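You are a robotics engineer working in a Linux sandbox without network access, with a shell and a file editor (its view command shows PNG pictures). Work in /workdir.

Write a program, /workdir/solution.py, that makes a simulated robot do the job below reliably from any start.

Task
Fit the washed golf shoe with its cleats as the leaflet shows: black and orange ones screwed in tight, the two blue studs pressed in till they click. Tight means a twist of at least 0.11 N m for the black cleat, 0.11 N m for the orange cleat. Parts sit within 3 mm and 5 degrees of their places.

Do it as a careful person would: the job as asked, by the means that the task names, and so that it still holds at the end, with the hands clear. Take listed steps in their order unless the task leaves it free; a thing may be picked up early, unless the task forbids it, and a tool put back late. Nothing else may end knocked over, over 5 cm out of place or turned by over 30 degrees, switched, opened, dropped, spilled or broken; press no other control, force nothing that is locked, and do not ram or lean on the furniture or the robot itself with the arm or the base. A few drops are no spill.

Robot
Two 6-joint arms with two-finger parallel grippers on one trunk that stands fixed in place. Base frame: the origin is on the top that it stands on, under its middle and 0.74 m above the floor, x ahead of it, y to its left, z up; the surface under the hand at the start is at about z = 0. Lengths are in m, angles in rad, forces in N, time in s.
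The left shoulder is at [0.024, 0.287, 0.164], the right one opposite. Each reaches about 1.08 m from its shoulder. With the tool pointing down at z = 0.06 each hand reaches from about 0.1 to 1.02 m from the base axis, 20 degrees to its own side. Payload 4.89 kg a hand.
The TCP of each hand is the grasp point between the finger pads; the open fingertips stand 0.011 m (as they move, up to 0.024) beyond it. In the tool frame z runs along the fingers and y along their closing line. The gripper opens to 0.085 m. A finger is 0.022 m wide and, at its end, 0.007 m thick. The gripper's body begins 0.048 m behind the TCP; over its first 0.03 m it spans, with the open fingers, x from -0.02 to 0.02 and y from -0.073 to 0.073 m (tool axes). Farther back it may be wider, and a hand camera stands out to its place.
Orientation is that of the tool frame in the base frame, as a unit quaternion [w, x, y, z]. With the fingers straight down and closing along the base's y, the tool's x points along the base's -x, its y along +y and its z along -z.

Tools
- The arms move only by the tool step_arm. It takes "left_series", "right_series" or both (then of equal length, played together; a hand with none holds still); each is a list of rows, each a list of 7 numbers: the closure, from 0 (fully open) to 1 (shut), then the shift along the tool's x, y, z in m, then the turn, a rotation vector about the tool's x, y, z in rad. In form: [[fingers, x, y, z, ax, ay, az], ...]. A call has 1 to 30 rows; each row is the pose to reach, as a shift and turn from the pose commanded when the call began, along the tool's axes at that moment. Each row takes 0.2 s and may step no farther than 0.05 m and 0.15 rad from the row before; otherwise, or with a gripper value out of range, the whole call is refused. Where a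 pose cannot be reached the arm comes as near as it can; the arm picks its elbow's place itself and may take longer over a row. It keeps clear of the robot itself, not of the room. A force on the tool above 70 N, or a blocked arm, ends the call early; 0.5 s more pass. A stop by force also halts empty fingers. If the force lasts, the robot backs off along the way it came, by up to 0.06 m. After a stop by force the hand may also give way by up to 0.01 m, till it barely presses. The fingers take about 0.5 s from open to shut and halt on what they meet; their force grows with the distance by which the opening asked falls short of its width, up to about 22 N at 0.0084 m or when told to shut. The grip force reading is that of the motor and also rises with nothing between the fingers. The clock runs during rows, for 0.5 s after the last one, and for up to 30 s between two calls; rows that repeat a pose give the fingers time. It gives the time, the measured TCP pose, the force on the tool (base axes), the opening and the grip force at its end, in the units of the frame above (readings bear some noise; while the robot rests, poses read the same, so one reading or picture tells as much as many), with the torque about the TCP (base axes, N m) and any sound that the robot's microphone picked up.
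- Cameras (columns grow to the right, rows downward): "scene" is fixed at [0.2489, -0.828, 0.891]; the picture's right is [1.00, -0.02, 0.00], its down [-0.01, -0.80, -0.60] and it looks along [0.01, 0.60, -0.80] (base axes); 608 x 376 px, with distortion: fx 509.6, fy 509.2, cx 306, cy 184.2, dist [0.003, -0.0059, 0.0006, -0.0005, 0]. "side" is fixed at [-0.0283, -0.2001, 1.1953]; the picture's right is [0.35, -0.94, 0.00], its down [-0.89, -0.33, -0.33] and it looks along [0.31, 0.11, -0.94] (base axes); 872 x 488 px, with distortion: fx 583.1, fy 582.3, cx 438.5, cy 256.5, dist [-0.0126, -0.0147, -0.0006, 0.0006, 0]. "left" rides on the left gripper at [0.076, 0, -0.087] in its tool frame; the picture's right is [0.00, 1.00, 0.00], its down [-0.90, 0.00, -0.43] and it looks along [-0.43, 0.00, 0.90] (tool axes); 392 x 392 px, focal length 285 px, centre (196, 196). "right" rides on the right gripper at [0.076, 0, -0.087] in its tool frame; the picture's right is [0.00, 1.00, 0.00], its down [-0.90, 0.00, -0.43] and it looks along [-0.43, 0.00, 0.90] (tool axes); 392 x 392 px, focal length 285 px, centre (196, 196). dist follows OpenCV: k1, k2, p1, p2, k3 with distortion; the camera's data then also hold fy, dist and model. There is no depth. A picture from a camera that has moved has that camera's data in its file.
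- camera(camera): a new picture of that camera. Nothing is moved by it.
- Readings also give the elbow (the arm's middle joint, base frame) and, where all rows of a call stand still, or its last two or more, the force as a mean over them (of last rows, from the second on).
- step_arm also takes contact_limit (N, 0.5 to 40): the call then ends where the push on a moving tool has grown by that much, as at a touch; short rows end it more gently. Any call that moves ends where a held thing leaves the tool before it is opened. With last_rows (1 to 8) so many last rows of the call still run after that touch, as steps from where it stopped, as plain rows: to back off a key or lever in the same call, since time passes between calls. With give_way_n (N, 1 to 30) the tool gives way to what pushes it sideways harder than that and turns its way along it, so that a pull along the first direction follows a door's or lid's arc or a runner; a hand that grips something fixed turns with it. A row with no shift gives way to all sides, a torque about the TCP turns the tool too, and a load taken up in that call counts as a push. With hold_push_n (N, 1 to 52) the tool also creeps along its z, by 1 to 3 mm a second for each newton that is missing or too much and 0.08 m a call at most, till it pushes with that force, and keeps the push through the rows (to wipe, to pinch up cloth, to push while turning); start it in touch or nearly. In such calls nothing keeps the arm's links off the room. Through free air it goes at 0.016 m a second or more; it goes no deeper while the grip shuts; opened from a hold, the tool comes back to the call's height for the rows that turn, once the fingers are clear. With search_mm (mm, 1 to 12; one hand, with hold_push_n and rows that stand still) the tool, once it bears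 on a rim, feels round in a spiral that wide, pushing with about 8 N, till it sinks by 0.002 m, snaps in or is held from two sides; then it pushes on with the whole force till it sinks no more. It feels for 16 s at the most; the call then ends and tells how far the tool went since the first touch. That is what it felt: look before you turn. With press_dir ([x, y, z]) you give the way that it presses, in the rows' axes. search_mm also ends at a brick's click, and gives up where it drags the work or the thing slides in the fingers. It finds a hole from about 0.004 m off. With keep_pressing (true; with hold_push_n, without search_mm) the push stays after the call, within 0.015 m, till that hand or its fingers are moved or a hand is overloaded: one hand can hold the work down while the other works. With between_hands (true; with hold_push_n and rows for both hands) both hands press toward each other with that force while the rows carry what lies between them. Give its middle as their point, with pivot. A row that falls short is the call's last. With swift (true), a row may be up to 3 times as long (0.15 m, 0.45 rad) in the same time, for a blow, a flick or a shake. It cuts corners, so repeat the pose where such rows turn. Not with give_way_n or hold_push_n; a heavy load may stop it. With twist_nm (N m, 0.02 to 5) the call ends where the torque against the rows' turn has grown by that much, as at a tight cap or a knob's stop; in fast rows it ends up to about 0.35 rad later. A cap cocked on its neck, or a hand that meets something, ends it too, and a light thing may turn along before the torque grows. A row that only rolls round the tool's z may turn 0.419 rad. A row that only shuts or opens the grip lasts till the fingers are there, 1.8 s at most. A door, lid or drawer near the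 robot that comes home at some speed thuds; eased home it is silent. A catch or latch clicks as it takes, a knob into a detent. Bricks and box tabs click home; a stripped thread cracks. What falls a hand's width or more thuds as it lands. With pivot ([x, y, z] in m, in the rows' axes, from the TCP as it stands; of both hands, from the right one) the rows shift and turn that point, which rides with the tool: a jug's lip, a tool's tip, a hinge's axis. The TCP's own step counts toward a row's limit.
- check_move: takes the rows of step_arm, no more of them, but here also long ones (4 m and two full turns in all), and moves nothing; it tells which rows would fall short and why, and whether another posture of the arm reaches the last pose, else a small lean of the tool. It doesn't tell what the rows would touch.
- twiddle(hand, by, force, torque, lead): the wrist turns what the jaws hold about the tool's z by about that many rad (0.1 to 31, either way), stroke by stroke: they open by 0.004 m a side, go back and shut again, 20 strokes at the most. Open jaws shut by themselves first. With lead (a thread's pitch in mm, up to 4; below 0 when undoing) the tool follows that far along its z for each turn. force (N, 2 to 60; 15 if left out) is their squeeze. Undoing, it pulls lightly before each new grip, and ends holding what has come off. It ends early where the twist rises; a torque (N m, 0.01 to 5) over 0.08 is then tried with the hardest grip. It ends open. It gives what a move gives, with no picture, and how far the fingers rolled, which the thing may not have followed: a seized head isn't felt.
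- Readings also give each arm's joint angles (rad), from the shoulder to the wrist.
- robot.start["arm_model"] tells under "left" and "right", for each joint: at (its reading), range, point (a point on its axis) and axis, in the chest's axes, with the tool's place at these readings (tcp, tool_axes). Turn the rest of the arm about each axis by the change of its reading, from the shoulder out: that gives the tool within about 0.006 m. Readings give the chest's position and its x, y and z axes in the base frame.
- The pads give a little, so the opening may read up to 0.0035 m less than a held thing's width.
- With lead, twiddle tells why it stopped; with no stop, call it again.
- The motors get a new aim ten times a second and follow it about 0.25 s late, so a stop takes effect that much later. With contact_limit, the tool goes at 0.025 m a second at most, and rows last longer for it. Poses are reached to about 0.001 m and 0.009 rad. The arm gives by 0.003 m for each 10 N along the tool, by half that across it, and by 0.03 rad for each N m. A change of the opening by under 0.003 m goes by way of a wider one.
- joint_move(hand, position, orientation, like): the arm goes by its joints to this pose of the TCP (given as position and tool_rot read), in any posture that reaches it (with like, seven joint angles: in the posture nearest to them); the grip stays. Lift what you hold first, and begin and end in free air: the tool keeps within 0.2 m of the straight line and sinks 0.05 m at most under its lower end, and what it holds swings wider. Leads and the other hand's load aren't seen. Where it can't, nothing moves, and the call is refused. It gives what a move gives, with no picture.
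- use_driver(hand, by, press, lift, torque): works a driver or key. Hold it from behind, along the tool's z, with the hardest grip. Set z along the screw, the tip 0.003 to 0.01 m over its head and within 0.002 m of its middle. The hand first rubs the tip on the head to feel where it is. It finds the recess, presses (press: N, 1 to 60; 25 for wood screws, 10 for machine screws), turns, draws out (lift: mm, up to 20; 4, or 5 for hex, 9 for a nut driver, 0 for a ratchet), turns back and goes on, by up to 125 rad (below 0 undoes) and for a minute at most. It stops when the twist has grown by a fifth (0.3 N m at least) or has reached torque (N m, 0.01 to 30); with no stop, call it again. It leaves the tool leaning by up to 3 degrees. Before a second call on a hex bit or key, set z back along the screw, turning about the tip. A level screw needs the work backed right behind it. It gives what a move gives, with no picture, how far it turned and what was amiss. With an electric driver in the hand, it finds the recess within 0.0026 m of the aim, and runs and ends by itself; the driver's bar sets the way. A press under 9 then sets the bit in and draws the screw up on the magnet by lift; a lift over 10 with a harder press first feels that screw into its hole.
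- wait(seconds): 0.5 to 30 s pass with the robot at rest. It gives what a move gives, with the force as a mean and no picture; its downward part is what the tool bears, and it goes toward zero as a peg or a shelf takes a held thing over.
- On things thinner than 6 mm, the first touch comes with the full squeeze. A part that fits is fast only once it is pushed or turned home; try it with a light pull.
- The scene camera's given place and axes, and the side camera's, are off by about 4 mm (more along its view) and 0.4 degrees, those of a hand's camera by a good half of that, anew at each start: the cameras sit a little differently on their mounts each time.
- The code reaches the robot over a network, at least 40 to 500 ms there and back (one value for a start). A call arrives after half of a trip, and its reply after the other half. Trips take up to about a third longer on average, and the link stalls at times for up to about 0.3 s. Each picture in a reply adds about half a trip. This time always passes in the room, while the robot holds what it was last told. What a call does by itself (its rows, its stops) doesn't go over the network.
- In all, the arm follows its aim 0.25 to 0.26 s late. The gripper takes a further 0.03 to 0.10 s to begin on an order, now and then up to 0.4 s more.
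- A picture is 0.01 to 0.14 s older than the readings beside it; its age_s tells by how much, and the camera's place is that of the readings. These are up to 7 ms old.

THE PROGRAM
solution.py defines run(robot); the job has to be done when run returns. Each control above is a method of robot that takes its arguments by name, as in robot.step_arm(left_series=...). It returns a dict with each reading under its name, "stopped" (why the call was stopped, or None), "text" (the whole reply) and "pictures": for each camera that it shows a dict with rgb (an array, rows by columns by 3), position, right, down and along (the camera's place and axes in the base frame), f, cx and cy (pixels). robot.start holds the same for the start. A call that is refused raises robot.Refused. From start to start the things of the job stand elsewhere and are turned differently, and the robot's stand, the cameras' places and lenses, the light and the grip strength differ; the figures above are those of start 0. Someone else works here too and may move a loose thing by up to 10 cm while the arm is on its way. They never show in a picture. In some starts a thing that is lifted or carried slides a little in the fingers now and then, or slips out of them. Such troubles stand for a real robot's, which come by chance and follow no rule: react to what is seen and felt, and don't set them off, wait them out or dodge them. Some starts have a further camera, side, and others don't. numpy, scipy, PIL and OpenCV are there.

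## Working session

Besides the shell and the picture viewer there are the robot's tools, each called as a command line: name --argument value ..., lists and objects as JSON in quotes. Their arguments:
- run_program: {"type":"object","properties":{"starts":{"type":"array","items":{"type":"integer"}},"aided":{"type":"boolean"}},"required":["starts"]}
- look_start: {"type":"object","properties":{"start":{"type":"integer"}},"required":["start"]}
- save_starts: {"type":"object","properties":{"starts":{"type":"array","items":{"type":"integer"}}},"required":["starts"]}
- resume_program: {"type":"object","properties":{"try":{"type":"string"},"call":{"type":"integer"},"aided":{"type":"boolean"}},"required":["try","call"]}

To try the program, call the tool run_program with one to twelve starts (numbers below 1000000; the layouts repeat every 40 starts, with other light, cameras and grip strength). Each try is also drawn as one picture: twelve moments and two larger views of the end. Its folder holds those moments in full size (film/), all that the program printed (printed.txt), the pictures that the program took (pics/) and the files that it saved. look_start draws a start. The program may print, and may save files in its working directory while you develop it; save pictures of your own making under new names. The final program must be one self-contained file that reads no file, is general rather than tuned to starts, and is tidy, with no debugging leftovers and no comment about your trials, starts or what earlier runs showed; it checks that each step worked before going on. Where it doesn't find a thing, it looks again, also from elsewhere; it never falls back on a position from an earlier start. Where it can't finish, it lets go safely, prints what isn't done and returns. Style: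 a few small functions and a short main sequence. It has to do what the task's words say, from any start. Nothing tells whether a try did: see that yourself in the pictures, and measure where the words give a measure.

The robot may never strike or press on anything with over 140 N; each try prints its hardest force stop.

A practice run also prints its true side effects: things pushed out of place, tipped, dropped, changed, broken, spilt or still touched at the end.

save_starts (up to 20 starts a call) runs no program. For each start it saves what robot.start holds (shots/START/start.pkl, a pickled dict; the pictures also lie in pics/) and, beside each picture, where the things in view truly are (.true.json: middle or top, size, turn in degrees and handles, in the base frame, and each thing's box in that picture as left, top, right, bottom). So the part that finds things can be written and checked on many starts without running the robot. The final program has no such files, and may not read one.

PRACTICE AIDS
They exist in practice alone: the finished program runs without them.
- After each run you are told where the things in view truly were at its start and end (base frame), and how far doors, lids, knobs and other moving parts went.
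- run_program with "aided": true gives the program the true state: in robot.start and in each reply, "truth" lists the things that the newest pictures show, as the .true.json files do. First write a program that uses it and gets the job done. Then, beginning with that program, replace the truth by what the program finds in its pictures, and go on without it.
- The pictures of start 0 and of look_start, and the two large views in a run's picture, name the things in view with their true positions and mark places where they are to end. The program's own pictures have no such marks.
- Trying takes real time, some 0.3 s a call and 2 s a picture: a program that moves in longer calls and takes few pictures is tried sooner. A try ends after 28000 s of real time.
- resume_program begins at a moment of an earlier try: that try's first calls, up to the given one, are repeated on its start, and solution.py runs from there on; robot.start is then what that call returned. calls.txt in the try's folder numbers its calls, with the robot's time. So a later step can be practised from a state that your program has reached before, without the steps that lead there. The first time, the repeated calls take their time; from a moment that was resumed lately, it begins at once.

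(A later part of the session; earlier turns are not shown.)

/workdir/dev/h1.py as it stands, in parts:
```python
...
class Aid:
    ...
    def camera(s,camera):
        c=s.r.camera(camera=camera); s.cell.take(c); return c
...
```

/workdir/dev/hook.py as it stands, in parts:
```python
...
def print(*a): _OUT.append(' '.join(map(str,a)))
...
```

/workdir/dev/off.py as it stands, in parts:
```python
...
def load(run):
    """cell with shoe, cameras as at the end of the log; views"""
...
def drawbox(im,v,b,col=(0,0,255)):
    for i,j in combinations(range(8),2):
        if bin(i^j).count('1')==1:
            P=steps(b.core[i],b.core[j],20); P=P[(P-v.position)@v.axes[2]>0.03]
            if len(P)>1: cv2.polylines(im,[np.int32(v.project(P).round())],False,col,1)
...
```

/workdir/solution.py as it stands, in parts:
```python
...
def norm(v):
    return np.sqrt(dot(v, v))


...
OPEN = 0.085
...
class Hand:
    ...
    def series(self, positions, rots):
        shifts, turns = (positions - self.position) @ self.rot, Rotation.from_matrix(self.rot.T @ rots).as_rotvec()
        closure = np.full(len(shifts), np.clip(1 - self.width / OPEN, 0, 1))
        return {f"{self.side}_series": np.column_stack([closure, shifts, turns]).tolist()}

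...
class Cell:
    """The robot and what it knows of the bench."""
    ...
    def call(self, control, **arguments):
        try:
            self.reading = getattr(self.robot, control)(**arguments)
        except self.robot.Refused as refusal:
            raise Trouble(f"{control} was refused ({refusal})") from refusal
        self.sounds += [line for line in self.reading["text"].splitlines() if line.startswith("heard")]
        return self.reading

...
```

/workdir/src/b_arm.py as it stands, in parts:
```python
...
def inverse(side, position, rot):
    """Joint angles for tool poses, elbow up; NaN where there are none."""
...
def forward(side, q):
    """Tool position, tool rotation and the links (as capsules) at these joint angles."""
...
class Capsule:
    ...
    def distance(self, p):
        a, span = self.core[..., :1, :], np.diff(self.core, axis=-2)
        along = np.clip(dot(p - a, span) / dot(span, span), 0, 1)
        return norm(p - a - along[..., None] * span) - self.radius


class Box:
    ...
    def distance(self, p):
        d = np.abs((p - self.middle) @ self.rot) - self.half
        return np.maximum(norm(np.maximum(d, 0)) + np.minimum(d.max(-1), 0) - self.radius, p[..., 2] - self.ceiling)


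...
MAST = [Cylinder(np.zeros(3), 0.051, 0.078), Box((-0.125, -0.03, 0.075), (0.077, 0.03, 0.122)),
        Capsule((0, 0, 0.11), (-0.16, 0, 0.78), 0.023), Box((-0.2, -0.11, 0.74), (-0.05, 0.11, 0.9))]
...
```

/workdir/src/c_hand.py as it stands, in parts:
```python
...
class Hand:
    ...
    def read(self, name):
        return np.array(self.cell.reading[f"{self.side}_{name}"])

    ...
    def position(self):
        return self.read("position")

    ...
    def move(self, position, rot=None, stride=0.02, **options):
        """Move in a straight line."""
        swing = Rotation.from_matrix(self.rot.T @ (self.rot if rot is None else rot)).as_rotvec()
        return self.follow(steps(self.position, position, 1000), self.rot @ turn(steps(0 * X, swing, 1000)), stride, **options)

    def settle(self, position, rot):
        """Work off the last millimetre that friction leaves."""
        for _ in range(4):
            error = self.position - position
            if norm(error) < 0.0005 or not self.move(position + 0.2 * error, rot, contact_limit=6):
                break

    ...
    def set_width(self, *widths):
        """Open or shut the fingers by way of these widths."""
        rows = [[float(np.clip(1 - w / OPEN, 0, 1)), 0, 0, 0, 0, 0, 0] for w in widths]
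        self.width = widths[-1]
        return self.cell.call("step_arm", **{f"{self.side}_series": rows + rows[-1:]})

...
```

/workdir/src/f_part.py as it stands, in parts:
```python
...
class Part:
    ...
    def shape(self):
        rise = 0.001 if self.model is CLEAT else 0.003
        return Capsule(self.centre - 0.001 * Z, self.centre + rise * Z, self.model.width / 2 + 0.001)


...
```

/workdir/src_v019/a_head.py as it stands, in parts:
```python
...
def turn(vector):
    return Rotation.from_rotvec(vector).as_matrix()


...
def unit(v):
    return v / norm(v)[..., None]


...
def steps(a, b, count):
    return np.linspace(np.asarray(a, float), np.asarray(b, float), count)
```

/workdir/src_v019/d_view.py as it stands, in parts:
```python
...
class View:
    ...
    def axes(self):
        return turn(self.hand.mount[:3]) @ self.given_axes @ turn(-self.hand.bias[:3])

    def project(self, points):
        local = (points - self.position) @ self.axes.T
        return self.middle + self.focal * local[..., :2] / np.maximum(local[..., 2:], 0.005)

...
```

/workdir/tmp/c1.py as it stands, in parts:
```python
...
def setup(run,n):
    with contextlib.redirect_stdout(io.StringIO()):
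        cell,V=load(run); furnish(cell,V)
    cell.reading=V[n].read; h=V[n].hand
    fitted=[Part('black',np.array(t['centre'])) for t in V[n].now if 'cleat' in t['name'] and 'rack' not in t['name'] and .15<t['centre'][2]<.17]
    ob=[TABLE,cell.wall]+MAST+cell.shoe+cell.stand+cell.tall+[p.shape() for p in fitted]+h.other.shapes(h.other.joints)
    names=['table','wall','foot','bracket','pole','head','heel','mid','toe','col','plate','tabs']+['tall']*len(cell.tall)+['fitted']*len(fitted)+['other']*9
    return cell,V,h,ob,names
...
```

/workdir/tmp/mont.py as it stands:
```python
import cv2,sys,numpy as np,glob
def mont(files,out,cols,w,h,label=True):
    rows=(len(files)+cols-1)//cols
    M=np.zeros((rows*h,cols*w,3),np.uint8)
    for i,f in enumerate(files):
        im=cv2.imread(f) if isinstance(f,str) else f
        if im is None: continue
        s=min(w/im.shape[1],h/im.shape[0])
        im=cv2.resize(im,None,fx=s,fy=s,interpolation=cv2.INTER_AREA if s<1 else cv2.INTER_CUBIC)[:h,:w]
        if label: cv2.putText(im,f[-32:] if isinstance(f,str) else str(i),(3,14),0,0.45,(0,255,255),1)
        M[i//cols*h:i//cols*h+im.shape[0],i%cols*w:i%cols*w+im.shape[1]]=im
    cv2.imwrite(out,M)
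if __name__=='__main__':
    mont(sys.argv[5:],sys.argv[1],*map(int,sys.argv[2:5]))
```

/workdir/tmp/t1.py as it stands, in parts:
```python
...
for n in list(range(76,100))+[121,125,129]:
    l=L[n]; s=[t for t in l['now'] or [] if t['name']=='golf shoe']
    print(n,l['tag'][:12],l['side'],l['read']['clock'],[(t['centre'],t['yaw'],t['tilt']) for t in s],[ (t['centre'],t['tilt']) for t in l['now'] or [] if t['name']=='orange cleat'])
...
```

```bash
cd /workdir; free -m | head -2; ls -la runs/020_start119/log.pkl; du -sh runs; python - <<'EOF'
import pickle
L=pickle.load(open('runs/020_start119/log.pkl','rb')); print(len(L)); pickle.dump(L[:130],open('runs/020_start119/log.pkl','wb'))
EOF
python tmp/c1.py
```

```text
               total        used        free      shared  buff/cache   available
Mem:            3984         277        3808          13          45        3707
-rw-r--r-- 1 agent agent 440970102 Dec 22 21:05 runs/020_start119/log.pkl
2.0G	runs
950
64 standoff [ 1.326  0.766  1.477  1.098  1.998 -0.197] [(24.6, 'w3', 'toe', 0, 29), (25.4, 'w1', 'toe', 0, 0), (28.6, 'forearm', 'toe', 0, 29), (37.2, 'elbow', 'pole', 0, 29)]
64 [ 1.293  0.721  1.618  1.201  2.027 -0.214] [(10.1, 'w1', 'toe', 0, 0), (11.1, 'forearm', 'toe', 0, 29), (15.2, 'w3', 'toe', 0, 28), (15.8, 'w3', 'mid', 0, 29)]
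64 [ 1.29   0.716  1.643  1.222  2.03  -0.215] [(5.8, 'w1', 'toe', 0, 0), (6.8, 'forearm', 'toe', 0, 29), (11.2, 'w1', 'mid', 0, 0), (14.1, 'w3', 'mid', 0, 29)]
76 557.6 572.5 [0.45  0.478 1.876 1.344 1.422 0.049] [(11.1, 'w1', 'tall', 0, 0), (26.0, 'forearm', 'tall', 0, 29), (55.8, 'w3', 'tall', 0, 15), (57.4, 'w2', 'tall', 0, 29)]
runs/020_start76 37 557.6 572.5 [ 0.005  0.07   2.232  1.527  1.229 -1.204] [0.45  0.478 1.876 1.344 1.422 0.049]
   straight [(1.6, 'w3', 'tall', 12, 0), (8.0, 'w2', 'tall', 12, 29), (11.1, 'w1', 'tall', 19, 0), (26.0, 'forearm', 'tall', 19, 29)] 
   end [(11.1, 'w1', 'tall', 0, 0), (26.0, 'forearm', 'tall', 0, 29), (55.8, 'w3', 'tall', 0, 15), (57.4, 'w2', 'tall', 0, 29)]
runs/020_start45 30 289.0 297.7 [0.654 0.555 1.52  1.562 1.456 2.639] [ 0.326  0.356  1.993  1.923  0.934 -0.815]
   straight [(-0.7, 'w1', 'tall', 13, 0), (9.2, 'forearm', 'tall', 15, 29), (61.7, 'w3', 'tall', 19, 0), (71.6, 'w2', 'tall', 19, 21)] 
   end [(22.1, 'w1', 'tall', 0, 0), (24.4, 'forearm', 'tall', 0, 29), (61.7, 'w3', 'tall', 0, 0), (71.6, 'w2', 'tall', 0, 21)]
runs/020_start119 33 343.0 381.7 [0.297 0.424 2.361 2.251 0.532 1.154] [ 0.876  0.988  0.908  0.929  1.728 -1.361]
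   straight [(-89.4, 'w3', 'tall', 8, 0), (-84.6, 'w2', 'tall', 8, 29), (-70.1, 'w1', 'tall', 11, 0), (-64.0, 'forearm', 'tall', 13, 29)] 
   end [(27.4, 'forearm', 'tall', 0, 25), (30.5, 'w1', 'tall', 0, 0), (59.9, 'w3', 'heel', 0, 29), (64.4, 'w1', 'wall', 0, 0)]
runs/020_start119 34 381.7 389.8 [ 0.876  0.988  0.908  0.929  1.728 -1.361] [ 0.391  0.11   2.169  2.227  1.112 -1.73 ]
   straight [(-16.8, 'w3', 'tall', 10, 29), (-9.2, 'w2', 'tall', 10, 29), (-6.1, 'w1', 'tall', 3, 3), (-3.0, 'forearm', 'tall', 3, 29)] 
   end [(56.8, 'w3', 'tall', 0, 29), (73.8, 'w3', 'toe', 0, 29), (90.6, 'w3', 'mid', 0, 29), (96.5, 'w2', 'tall', 0, 29)]
```

```bash
cd /workdir; ls shots | wc -l; cat > tmp/c2.py <<'EOF'
exec(open('dev/off.py').read())
import os
def overlay(S,cam,scale=2):
    p=S['pictures'][cam]; im=cv2.resize(p['rgb'][...,::-1].copy(),None,fx=scale,fy=scale,interpolation=cv2.INTER_CUBIC)
    A=np.array([p['right'],p['down'],p['along']]); K=np.array([[p['f'],0,p['cx']],[0,p.get('fy',p['f']),p['cy']],[0,0,1.]])
    def pr(P):
        L=(P-p['position'])@A.T
        return cv2.projectPoints(L,np.zeros(3),np.zeros(3),K,np.array(p.get('dist',[0]*5),float))[0][:,0]*scale,L[:,2]
    D=unit(np.random.default_rng(0).normal(size=(600,3)))
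    for side in('left','right'):
        q=np.delete(S[side+'_joint angles'],2)
        for a,b,r in forward(side,q)[2][3:]:
            px,z=pr(np.vstack([a+r*D,b+r*D]))
            if z.min()>.15 and abs(px).max()<4000: cv2.polylines(im,[cv2.convexHull(np.int32(px))],True,(0,0,255),1)
    return im
if __name__=='__main__':
    out=[]
    for s in sorted(os.listdir('shots'),key=int):
        S=pickle.load(open(f'shots/{s}/start.pkl','rb'))
        for cam in S['pictures']:
            if cam in('scene','side'):
                p=S['pictures'][cam]; A=np.array([p['right'],p['down'],p['along']])
                for side in('left','right'):
                    e=forward(side,np.delete(S[side+'_joint angles'],2))[2][6][0]; L=(e-p['position'])@A.T
                    u,v=p['cx']+p['f']*L[0]/L[2],p['cy']+p['f']*L[1]/L[2]; H,W=p['rgb'].shape[:2]
                    if L[2]>.2 and 70<u<W-70 and 70<v<H-70:
                        im=overlay(S,cam); k=int(.17*p['f']/L[2]*2); im=cv2.copyMakeBorder(im,k,k,k,k,0)
                        out.append(im[int(2*v):int(2*v)+2*k,int(2*u):int(2*u)+2*k]); print(s,cam,side,round(L[2],2),end='; ')
    mont(out[:12],'tmp/m.png',4,330,330)
EOF
python tmp/c2.py
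```

```text
40
0 side right 0.59; 2 side right 0.66; 3 side right 1.0; 4 scene right 0.66; 6 side left 0.41; 8 scene left 0.46; 8 side right 1.06; 9 scene left 0.87; 12 side left 0.93; 13 scene right 0.58; 15 scene right 0.59; 15 side left 0.93; 21 side right 1.0; 22 side right 0.94; 23 scene right 0.69; 26 side right 0.95; 30 scene left 0.58; 31 scene right 0.48; 32 side left 1.0; 33 scene right 0.61; 34 scene left 0.96; 36 scene right 0.49; 38 scene right 0.72; 38 side right 1.25; 
```

View /workdir/tmp/m.png

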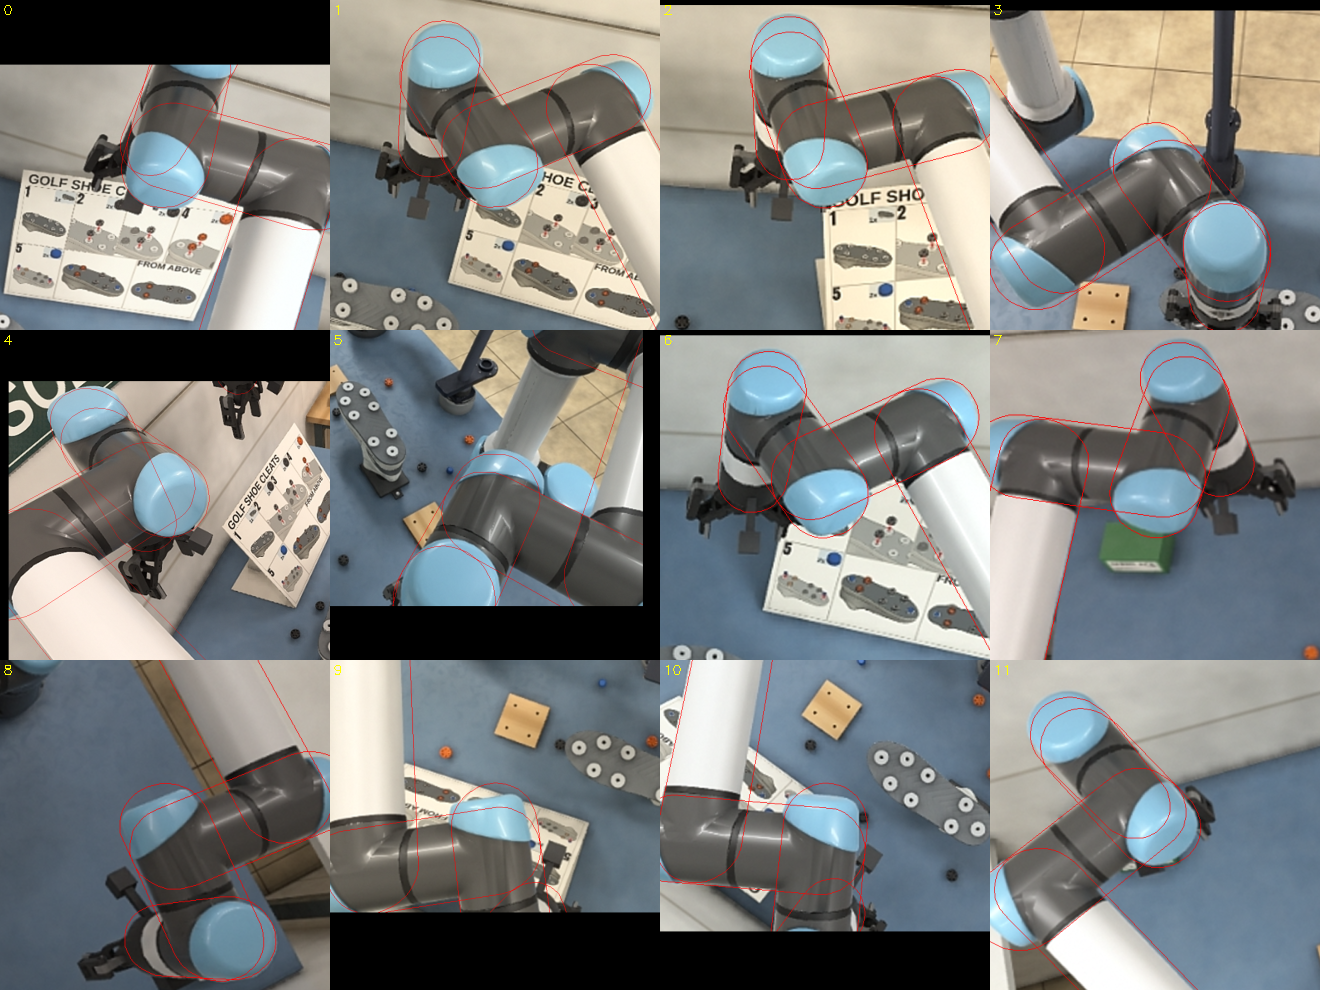

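```bash
cd /workdir; cat > tmp/c3.py <<'EOF'
__name__='x'
exec(open('tmp/c1.py').read())
def cyl(c,ax,lo,hi,r):
    u=unit(np.cross(ax,[.3,.5,.81])); v=np.cross(ax,u); t=np.arange(24)*np.pi/12
    return np.array([c+ax*s+r*(np.cos(t)[:,None]*u+np.sin(t)[:,None]*v) for s in np.linspace(lo,hi,7)]).reshape(-1,3)
def hull(side,q):
    p,r,L=forward(side,q); elbow=L[3][0]; ac=unit(L[3][1]-L[3][0]); end=L[4][1]-.007*ac
    A=cyl(elbow,ac,-.04,.0745,.056); B=cyl(end,ac,-.055,.07,.039)
    return steps(A,B,25).reshape(-1,3)
def hgap(h,q,ob,names):
    P=hull(h.side,q); return min((round(1000*float(o.distance(P).min()),1),n) for o,n in zip(ob,names))
cell,V,h,ob,names=setup('runs/020_start64',60)
tgt=np.array([145.3,27.6,24.7])/1000
print('64',[hgap(h,q,ob,names) for q in (h.joints,inverse(h.side,tgt+np.array((0.1,-6.7,4.3))/1000,h.rot))])
for run,n in (('runs/020_start76',37),('runs/020_start45',30),('runs/020_start119',33)):
    cell,V,h,ob,names=setup(run,n); print(run,hgap(h,h.joints,ob,names))
for s in (2,9,46,64,76,52,45,51,68,75):
    cell,V,h,ob,names=setup(f'runs/020_start{s}',25); R=[]
    for v in V[8:]:
        cell.reading=v.read; R.append((*hgap(v.hand,v.hand.joints,ob[:-9],names),v.n))
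    print(s,sorted(R)[:4]); del V,cell
EOF
python tmp/c3.py
```

```text
64 [(34.9, 'toe'), (14.2, 'toe')]
runs/020_start76 (3.0, 'tall')
runs/020_start45 (24.6, 'tall')
runs/020_start119 (-0.6, 'tall')
2 [(14.4, 'heel', 80), (15.2, 'tall', 30), (38.1, 'wall', 20), (64.6, 'heel', 79)]
9 [(30.4, 'wall', 57), (30.9, 'tall', 90), (41.2, 'tall', 89), (43.0, 'wall', 71)]
46 [(6.2, 'wall', 84), (8.7, 'wall', 39), (11.3, 'tall', 32), (19.1, 'wall', 66)]
64 [(7.7, 'wall', 83), (20.4, 'wall', 20), (22.5, 'wall', 61), (24.6, 'tall', 80)]
76 [(3.0, 'tall', 37), (18.0, 'tall', 38), (26.2, 'wall', 50), (34.5, 'tall', 39)]
52 [(26.1, 'wall', 88), (44.0, 'heel', 87), (72.1, 'wall', 64), (76.2, 'wall', 20)]
45 [(13.0, 'wall', 113), (13.9, 'wall', 112), (14.8, 'tall', 80), (15.8, 'wall', 82)]
51 [(13.5, 'pole', 117), (17.1, 'tall', 84), (17.9, 'wall', 59), (22.2, 'wall', 127)]
68 [(31.0, 'wall', 74), (31.8, 'wall', 20), (40.1, 'wall', 71), (47.8, 'tall', 72)]
75 [(12.5, 'mid', 88), (25.9, 'wall', 89), (40.0, 'mid', 87), (50.3, 'wall', 20)]
```

```bash
cd /workdir; cat > tmp/c4.py <<'EOF'
s=open('tmp/c3.py').read(); exec(s[:s.index("cell,V,h,ob")])
cell,V,h,ob,names=setup('runs/020_start64',60)
q=inverse(h.side,np.array([145.4,20.9,29.0])/1000,h.rot); P=hull(h.side,q)
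for o,n in zip(ob,names):
    d=o.distance(P)
    if d.min()<.07: print(n,round(1000*d.min(),1),P[d.argmin()],'rel',P[d.argmin()]-cell.origin)
for (a,b,r),n in zip(forward(h.side,q)[2],LN): print(n,a,b)
print(cell.origin,[ (t['name'],t['centre'],t['size']) for t in V[60].now if t['name'] in('golf shoe',)])
# pictures that show the mast with its model
ims=[]
for v in V[:60]:
    px=v.project(np.array([[0,0,.1]]))[0]
    if (np.array([0,0,.1])-v.position)@v.axes[2]>.1 and (px>40).all() and (px<350).all():
        im=bgr(v); drawbox(im,v,MAST[1]); cv2.polylines(im,[np.int32(v.project(MAST[2].core))],False,(0,255,0),1); ims.append(im)
print(len(ims)); 
ims.append(cv2.imread('runs/020_start64/film/00_0s.png'))
mont(ims[:3]+ims[-1:],'tmp/m.png',4,392,392)
EOF
python tmp/c4.py; ls runs/020_start64/film
```

```text
mid 27.4 [ 0.239 -0.083  0.185] rel [ 0.031 -0.102  0.185]
toe 14.2 [ 0.246 -0.109  0.172] rel [ 0.038 -0.128  0.172]
fitted 56.2 [ 0.247 -0.043  0.218] rel [ 0.039 -0.062  0.218]
fitted 66.8 [ 0.186 -0.056  0.222] rel [-0.022 -0.075  0.221]
fitted 36.5 [ 0.194 -0.079  0.2  ] rel [-0.014 -0.098  0.2  ]
fitted 25.7 [ 0.237 -0.079  0.189] rel [ 0.029 -0.098  0.189]
base [0.06 0.42 0.  ] [0.06  0.42  0.164]
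shoulder [0.06  0.42  0.164] [-0.094  0.376  0.164]
upper [-0.073  0.382  0.164] [0.004 0.112 0.483]
elbow [0.137 0.15  0.483] [-0.007  0.109  0.483]
forearm [0.13  0.148 0.483] [ 0.207 -0.123  0.211]
w1 [ 0.233 -0.115  0.211] [ 0.085 -0.158  0.211]
w2 [ 0.082 -0.148  0.234] [ 0.097 -0.198  0.12 ]
w3 [ 0.092 -0.221  0.13 ] [ 0.122 -0.085  0.073]
[0.208 0.019 0.   ] [('golf shoe', [0.208, 0.019, 0.105], [0.284, 0.1, 0.106])]
12
00_0s.png
01_28s.png
02_68s.png
03_116s.png
04_162s.png
05_213s.png
06_357s.png
07_512s.png
08_720s.png
09_1092s.png
10_1368s.png
11_1610s.png
```

```bash
cd /workdir; cp solution.py dev/solution_020.py; cat > dev/exp.sh <<'EOF'
#!/bin/bash
cd /workdir; cat src/*.py dev/exp_head.py "$1" > solution.py; python -m py_compile solution.py
EOF
chmod +x dev/exp.sh; cat > dev/exp_head.py <<'EOF'

np.set_printoptions(precision=1,suppress=True,linewidth=200)
def _true(p): return ''
def extra(r):
    import re
    L=[l for l in r['text'].split('\n') if not l.startswith(('clock','left_','right_','chest','head pan','left joints','right joints','hardest','stops so'))]
    return ' '.join(l[:70] for l in L)
def stepto(h,p,rot=None,n=1,**kw):
    rot=h.rot if rot is None else rot
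    return h.cell.call('step_arm',**h.series(np.array([p]*n),np.array([rot]*n)),**kw)
def rel(h,d,n=1,**kw):
    row=[float(np.clip(1-h.width/OPEN,0,1)),*(np.array(d,float)@h.rot),0,0,0]
    return h.cell.call('step_arm',**{h.side+'_series':[row]*n},**kw)
def state(h,tag,r,ref=0):
    print(tag,(h.position-ref)*1000,'F',h.read('wrist_force'),'T',h.read('wrist_torque')*100,'o %.1f'%(1000*h.read('opening')),extra(r))
def truth(robot,side,names):
    return [(t['name'][:6],t['centre'],t['tilt']) for t in robot.camera(camera=side)['truth'] if t['name'] in names]
EOF
cat > dev/e1.py <<'EOF'
def run(robot):
    cell=Cell(robot); h=cell.hands[1]; h.width=0
    print(h.position*1000,h.rot[:,0],h.rot[:,2]*100,truth(robot,'left',('orange cleat','golf shoe')))
    ref=h.position
    for i in range(26):
        r=rel(h,(0,0,-.003 if i==0 else -.0007),2); state(h,i,r,ref)
        if 'pop' in r['text'] or norm(h.read('wrist_force'))>45: break
    print(truth(robot,'left',('orange cleat','golf shoe')))
EOF
dev/exp.sh dev/e1.py; python - <<'EOF'
import pickle,numpy as np
L=pickle.load(open('runs/020_start119/log.pkl','rb'))
for n in (85,86,87): print(L[n]['read']['left_position'],L[n]['read']['left_tool_rot'],L[n]['load'] and L[n]['load'][1])
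EOF
```

```text
[0.3894, 0.2794, 0.0837] [-0.002, 0.798, 0.603, 0.0] None
[0.3884, 0.2804, 0.0325] [-0.001, 0.797, 0.605, 0.001] [-5.13066871e-05  0.00000000e+00  2.24997949e-02]
[0.2845, 0.1377, 0.241] [0.0, 0.5, 0.866, 0.0] [-5.13066871e-05  0.00000000e+00  2.24997949e-02]
```

resume_program --try "runs/020_start119" --call 391 --aided true

```text
start 119: the program ran to its end; ended at 1431 s after 28 calls; force stops 0; side effects: golf orange4 is still touched; picture: runs/021_start119/film.png
truly, at the start (base frame, m): black cleat middle [0.27, 0.018, 0.01], turned 105.0 degrees; black cleat middle [0.137, 0.13, 0.01], turned -66.0 degrees; black cleat middle [0.328, 0.031, 0.01], turned 31.0 degrees; black cleat middle [0.223, -0.035, 0.011], turned 75.0 degrees; orange cleat middle [0.265, 0.458, 0.01], turned 78.0 degrees; orange cleat middle [0.118, -0.197, 0.01], turned -144.0 degrees; blue push-in stud middle [0.203, 0.04, 0.009], turned 145.0 degrees; blue push-in stud middle [0.269, -0.268, 0.009], turned -175.0 degrees; golf shoe middle [0.258, 0.069, 0.105], turned -90.0 degrees; leaflet middle [0.486, -0.168, 0.133], turned -84.0 degrees
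truly, at the end (base frame, m): black cleat middle [0.286, 0.048, 0.162], turned 135.0 degrees; black cleat middle [0.23, 0.048, 0.162], turned -71.0 degrees; black cleat middle [0.227, -0.002, 0.161], turned -54.0 degrees; black cleat middle [0.283, -0.002, 0.161], turned -99.0 degrees; orange cleat middle [0.283, 0.138, 0.165], turned 110.0 degrees; orange cleat middle [0.234, 0.138, 0.162], turned -96.0 degrees; blue push-in stud middle [0.203, 0.04, 0.009], turned 145.0 degrees; blue push-in stud middle [0.269, -0.268, 0.009], turned -175.0 degrees; golf shoe middle [0.258, 0.069, 0.105], turned -90.0 degrees; cleat rack middle [0.238, 0.335, 0.007], turned -90.0 degrees; stud rack middle [0.227, -0.1, 0.007], turned -70.0 degrees; leaflet middle [0.487, -0.169, 0.133], turned -84.0 degrees
[281.8 137.1 196.4] [-0.5  0.9 -0. ] [   0.7   -0.4 -100. ] [('orange', [0.282, 0.136, 0.173], 1), ('orange', [0.233, 0.138, 0.162], 0), ('golf s', [0.258, 0.069, 0.105], 0)]
0 [-0.3 -0.2 -2.9] F [ 0.9 -0.1  0.3] T [1. 0. 1.] o 23.0 
1 [-0.1 -0.1 -4.1] F [0.4 0.4 0.4] T [-1. -1. -2.] o 23.0 
2 [ 0.7 -0.5 -4.9] F [ 1.  -0.6 -0.8] T [ 1.  2. -2.] o 23.0 
3 [ 0.8 -0.6 -6. ] F [-1.  -0.9 -1. ] T [ 1. -1.  1.] o 23.0 
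4 [ 0.8 -0.5 -6.3] F [0.  0.9 2.2] T [ 0.  2. -2.] o 23.0 
5 [ 0.8  0.6 -8. ] F [ 0.4  3.6 -0.6] T [ 9. -1.  1.] o 23.0 
6 [ 0.8  0.6 -8. ] F [2.  3.5 1.3] T [10. -6. -2.] o 23.0 
7 [ 0.8  0.6 -8. ] F [1.  3.5 4.7] T [10. -2.  1.] o 23.0 
8 [ 0.7  0.7 -8.1] F [ 1.9 -0.3  5.2] T [ 5. -1. -2.] o 23.0 
9 [ 0.7  0.7 -8.1] F [ 3.  -0.9  5.2] T [ 3. -3.  3.] o 23.0 
10 [ 0.8  0.7 -8.1] F [-1.4  2.1  8.9] T [ 5. -2. -1.] o 23.0 
11 [ 0.7  0.7 -8.1] F [ 0.4  0.  10.1] T [ 3. -5.  0.] o 23.0 
12 [ 0.8  0.7 -8.1] F [-2.2  2.1 10.8] T [5. 3. 1.] o 23.0 
13 [ 0.8  0.7 -8.1] F [-2.8  1.9 14.4] T [10. -3.  0.] o 23.0 
14 [ 0.8  0.7 -8.1] F [-3.3  2.  14.1] T [3. 0. 1.] o 23.0 
15 [ 0.8  0.7 -8.1] F [-2.8  3.2 16.9] T [5. 3. 2.] o 23.0 
16 [ 0.8  0.7 -8.1] F [-3.1  6.  20.2] T [11. 10.  2.] o 23.0 
17 [ 0.8  0.6 -8.1] F [-2.6  5.7 19.8] T [ 9.  3. -1.] o 23.0 
18 [ 0.8  0.6 -8.1] F [-2.7  6.4 21.5] T [15.  6.  6.] o 23.0 
19 [ 0.8  0.6 -8.1] F [-3.1  7.2 23.6] T [12.  5. -4.] o 23.0 
20 [ 0.7  0.6 -8.2] F [-3.1  6.6 24.1] T [18.  0. -1.] o 23.0 
21 [ 0.7  0.6 -8.2] F [-5.1  7.  26.7] T [16.  4.  0.] o 23.0 
22 [ 0.7  0.7 -8.3] F [-5.6  8.7 32. ] T [24. 12.  4.] o 23.0 
23 [ 0.8  0.8 -8.3] F [-6.4  4.3 29.8] T [14. 16.  0.] o 23.0 
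24 [ 0.7  0.8 -8.4] F [-7.1  4.8 32.3] T [12. 15.  3.] o 23.0 
25 [ 0.7  0.9 -8.4] F [-8.6  6.  34.7] T [13. 21.  4.] o 23.0 
[('orange', [0.283, 0.138, 0.165], 0), ('orange', [0.234, 0.138, 0.162], 0), ('golf s', [0.258, 0.069, 0.105], 0)]
```

```bash
cd /workdir; cat > dev/e2.py <<'EOF'
WIDTH,STRIDE,SPREAD,N=0,.002,.0012,60
def run(robot):
    cell=Cell(robot); h=cell.hands[1]; h.width=0
    rot=turn(Z*np.radians(0))@Rotation.from_quat([.5,.8660254,0,0]).as_matrix()
    seat=np.array([.2826,.1377,.1907]); rng=np.random.default_rng(1); out=[]
    if WIDTH: h.set_width(WIDTH)
    for i in range(N):
        d=np.r_[rng.uniform(-SPREAD,SPREAD,2),0] if i else np.array([-.0005,.0003,0])
        if i:
            h.move(h.position*[1,1,0]+Z*(seat[2]+.005),rot,.005,contact_limit=15)
            h.move(seat+d+.005*Z,rot,.005,contact_limit=6); h.settle(seat+d+.005*Z,rot)
        a=h.position-seat
        h.move(seat+d-.008*Z,rot,STRIDE,contact_limit=4)
        out.append('(%.1f %.1f: %.1f)'%(a[0]*1000,a[1]*1000,(h.position[2]-seat[2])*1000))
        if cell.sounds or h.read('opening')<.02: break
    print(len(out),cell.sounds,h.read('opening'),*out)
    print(truth(robot,'left',('orange cleat','golf shoe')))
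EOF
dev/exp.sh dev/e2.py
```

```text
(no output)
```

resume_program --try "runs/020_start119" --call 391 --aided true

```text
start 119: the program ran to its end; ended at 1503 s after 68 calls; force stops 0; side effects: golf orange4 is still touched; picture: runs/022_start119/film.png
truly, at the start (base frame, m): black cleat middle [0.27, 0.018, 0.01], turned 105.0 degrees; black cleat middle [0.137, 0.13, 0.01], turned -66.0 degrees; black cleat middle [0.328, 0.031, 0.01], turned 31.0 degrees; black cleat middle [0.223, -0.035, 0.011], turned 75.0 degrees; orange cleat middle [0.265, 0.458, 0.01], turned 78.0 degrees; orange cleat middle [0.118, -0.197, 0.01], turned -144.0 degrees; blue push-in stud middle [0.203, 0.04, 0.009], turned 145.0 degrees; blue push-in stud middle [0.269, -0.268, 0.009], turned -175.0 degrees; golf shoe middle [0.258, 0.069, 0.105], turned -90.0 degrees; leaflet middle [0.486, -0.168, 0.133], turned -84.0 degrees
truly, at the end (base frame, m): black cleat middle [0.286, 0.048, 0.162], turned 135.0 degrees; black cleat middle [0.23, 0.048, 0.162], turned -71.0 degrees; black cleat middle [0.227, -0.002, 0.161], turned -54.0 degrees; black cleat middle [0.283, -0.002, 0.161], turned -99.0 degrees; orange cleat middle [0.283, 0.138, 0.165], turned 115.0 degrees; orange cleat middle [0.233, 0.138, 0.162], turned -96.0 degrees; blue push-in stud middle [0.203, 0.04, 0.009], turned 145.0 degrees; blue push-in stud middle [0.269, -0.268, 0.009], turned -175.0 degrees; golf shoe middle [0.258, 0.069, 0.105], turned -90.0 degrees; cleat rack middle [0.238, 0.335, 0.007], turned -90.0 degrees; stud rack middle [0.227, -0.1, 0.007], turned -70.0 degrees; leaflet middle [0.487, -0.169, 0.133], turned -84.0 degrees
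14 [] 0.0193 (-0.8 -0.6: -2.5) (0.1 1.4: -2.5) (-1.1 1.2: -2.2) (-0.7 -0.4: -1.8) (1.9 0.4: -1.6) (0.5 -1.1: -1.2) (0.6 0.0: -1.3) (-0.2 1.1: -0.8) (-0.7 0.1: -0.6) (-1.5 -0.3: -0.3) (-0.8 -0.3: 0.0) (0.8 -0.6: 0.4) (-0.1 0.7: 0.4) (1.6 0.8: 3.5)
[('orange', [0.283, 0.138, 0.165], 0), ('orange', [0.233, 0.138, 0.162], 0), ('golf s', [0.258, 0.069, 0.105], 0)]
```

```bash
cd /workdir && ls && wc -l src/*.py && cat dev/build.sh && cat dev/hook.py
```

```text
__pycache__
dev
pics
runs
shots
solution.py
src
src_v019
start0
tmp
   43 src/a_head.py
  150 src/b_arm.py
  145 src/c_hand.py
   89 src/d_view.py
  120 src/e_scene.py
  196 src/f_part.py
  192 src/g_cell.py
  160 src/h_grip.py
  152 src/i_job.py
 1247 total
#!/bin/bash
cd /workdir; cat src/*.py dev/hook.py "$@" > solution.py; python -m py_compile solution.py; date

import pickle as _pk
import builtins as _b
_OUT=[]
def print(*a): _OUT.append(' '.join(map(str,a)))
np.set_printoptions(precision=3,suppress=True,linewidth=200)
LOG=[];TAG=[''];TRUTH={}
NAMES={'black':'black cleat','orange':'orange cleat','blue':'blue push-in stud'}
NOW=[[]]
def _take(r):
    if r.get('truth'): NOW[0]=r['truth']
def _true(p):
    T=[t for t in NOW[0] if t['name']==NAMES[p.colour]]
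    if not T: return ''
    t=min(T,key=lambda t:norm(p.centre-t['centre']))
    return f"TRUE d {(p.centre-t['centre'])*1000} tilt {t['tilt']}"
np.set_printoptions(precision=1,suppress=True,linewidth=200)
def _state(c): return dict(origin=c.origin,rot=c.rot,hands=[(h.bias,h.mount,h.table_colour) for h in c.hands])
def _look(self):
    c=self.cell.robot.camera(camera=self.side); _take(c); p=c['pictures'][self.side]
    v=View(p,self); v.n=len(LOG)
    LOG.append(dict(p,side=self.side,tag=TAG[0],state=_state(self.cell),now=c.get('truth'),load=None if not self.load else (self.load.colour,self.load.centre,self.load.rot),read={k:v for k,v in self.cell.reading.items() if k not in('pictures','text','truth','arm_model')}))
    return v
Hand.look=_look
_call=Cell.call
NC=[0]
def _c(self,name,**kw):
    r=_call(self,name,**kw); NC[0]+=1
    extra=[l for l in r['text'].split('\n') if not l.startswith(('clock','left_','right_','chest','head pan','left joints','right joints'))]
    if extra and not(len(extra)==1 and 'contact_limit' in kw and 'heard' not in extra[0] and 'left the' not in extra[0]): print(f'   [{NC[0]+len(LOG)}|{r["clock"]}]',name[:4],*[e[:170] for e in extra])
    return r
Cell.call=_c
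def _tagged(f,tag):
    def g(*a,**k):
        old=TAG[0]; TAG[0]=tag(*a) if callable(tag) else tag
        try: return f(*a,**k)
        finally: TAG[0]=old
    return g
high_views=_tagged(high_views,'survey'); low_views=_tagged(low_views,'under'); sole_views=_tagged(sole_views,'sole')
inspect=_tagged(inspect,lambda c,p,*a:f'near {p.colour} {p.centre[0]:.4f} {p.centre[1]:.4f} {p.centre[2]:.4f}'); look_round=_tagged(look_round,'round'); pick=_tagged(pick,lambda c,p:'pick '+p.colour)
def _dump(): _pk.dump(LOG,open('log.pkl','wb'))
_fs=fit_socket
def fit_socket(cell,colour,socket):
    print(f'== {colour} {socket*1000} t={cell.reading["clock"]}'); return _fs(cell,colour,socket)
_run=run
def run(robot):
    _take(robot.start)
    try: _run(robot)
    finally:
        _dump(); open('out.txt','w').write('\n'.join(_OUT)+'\n')
        _b.print(*[l for l in _OUT if l[:1].isupper()],sep='\n')
```

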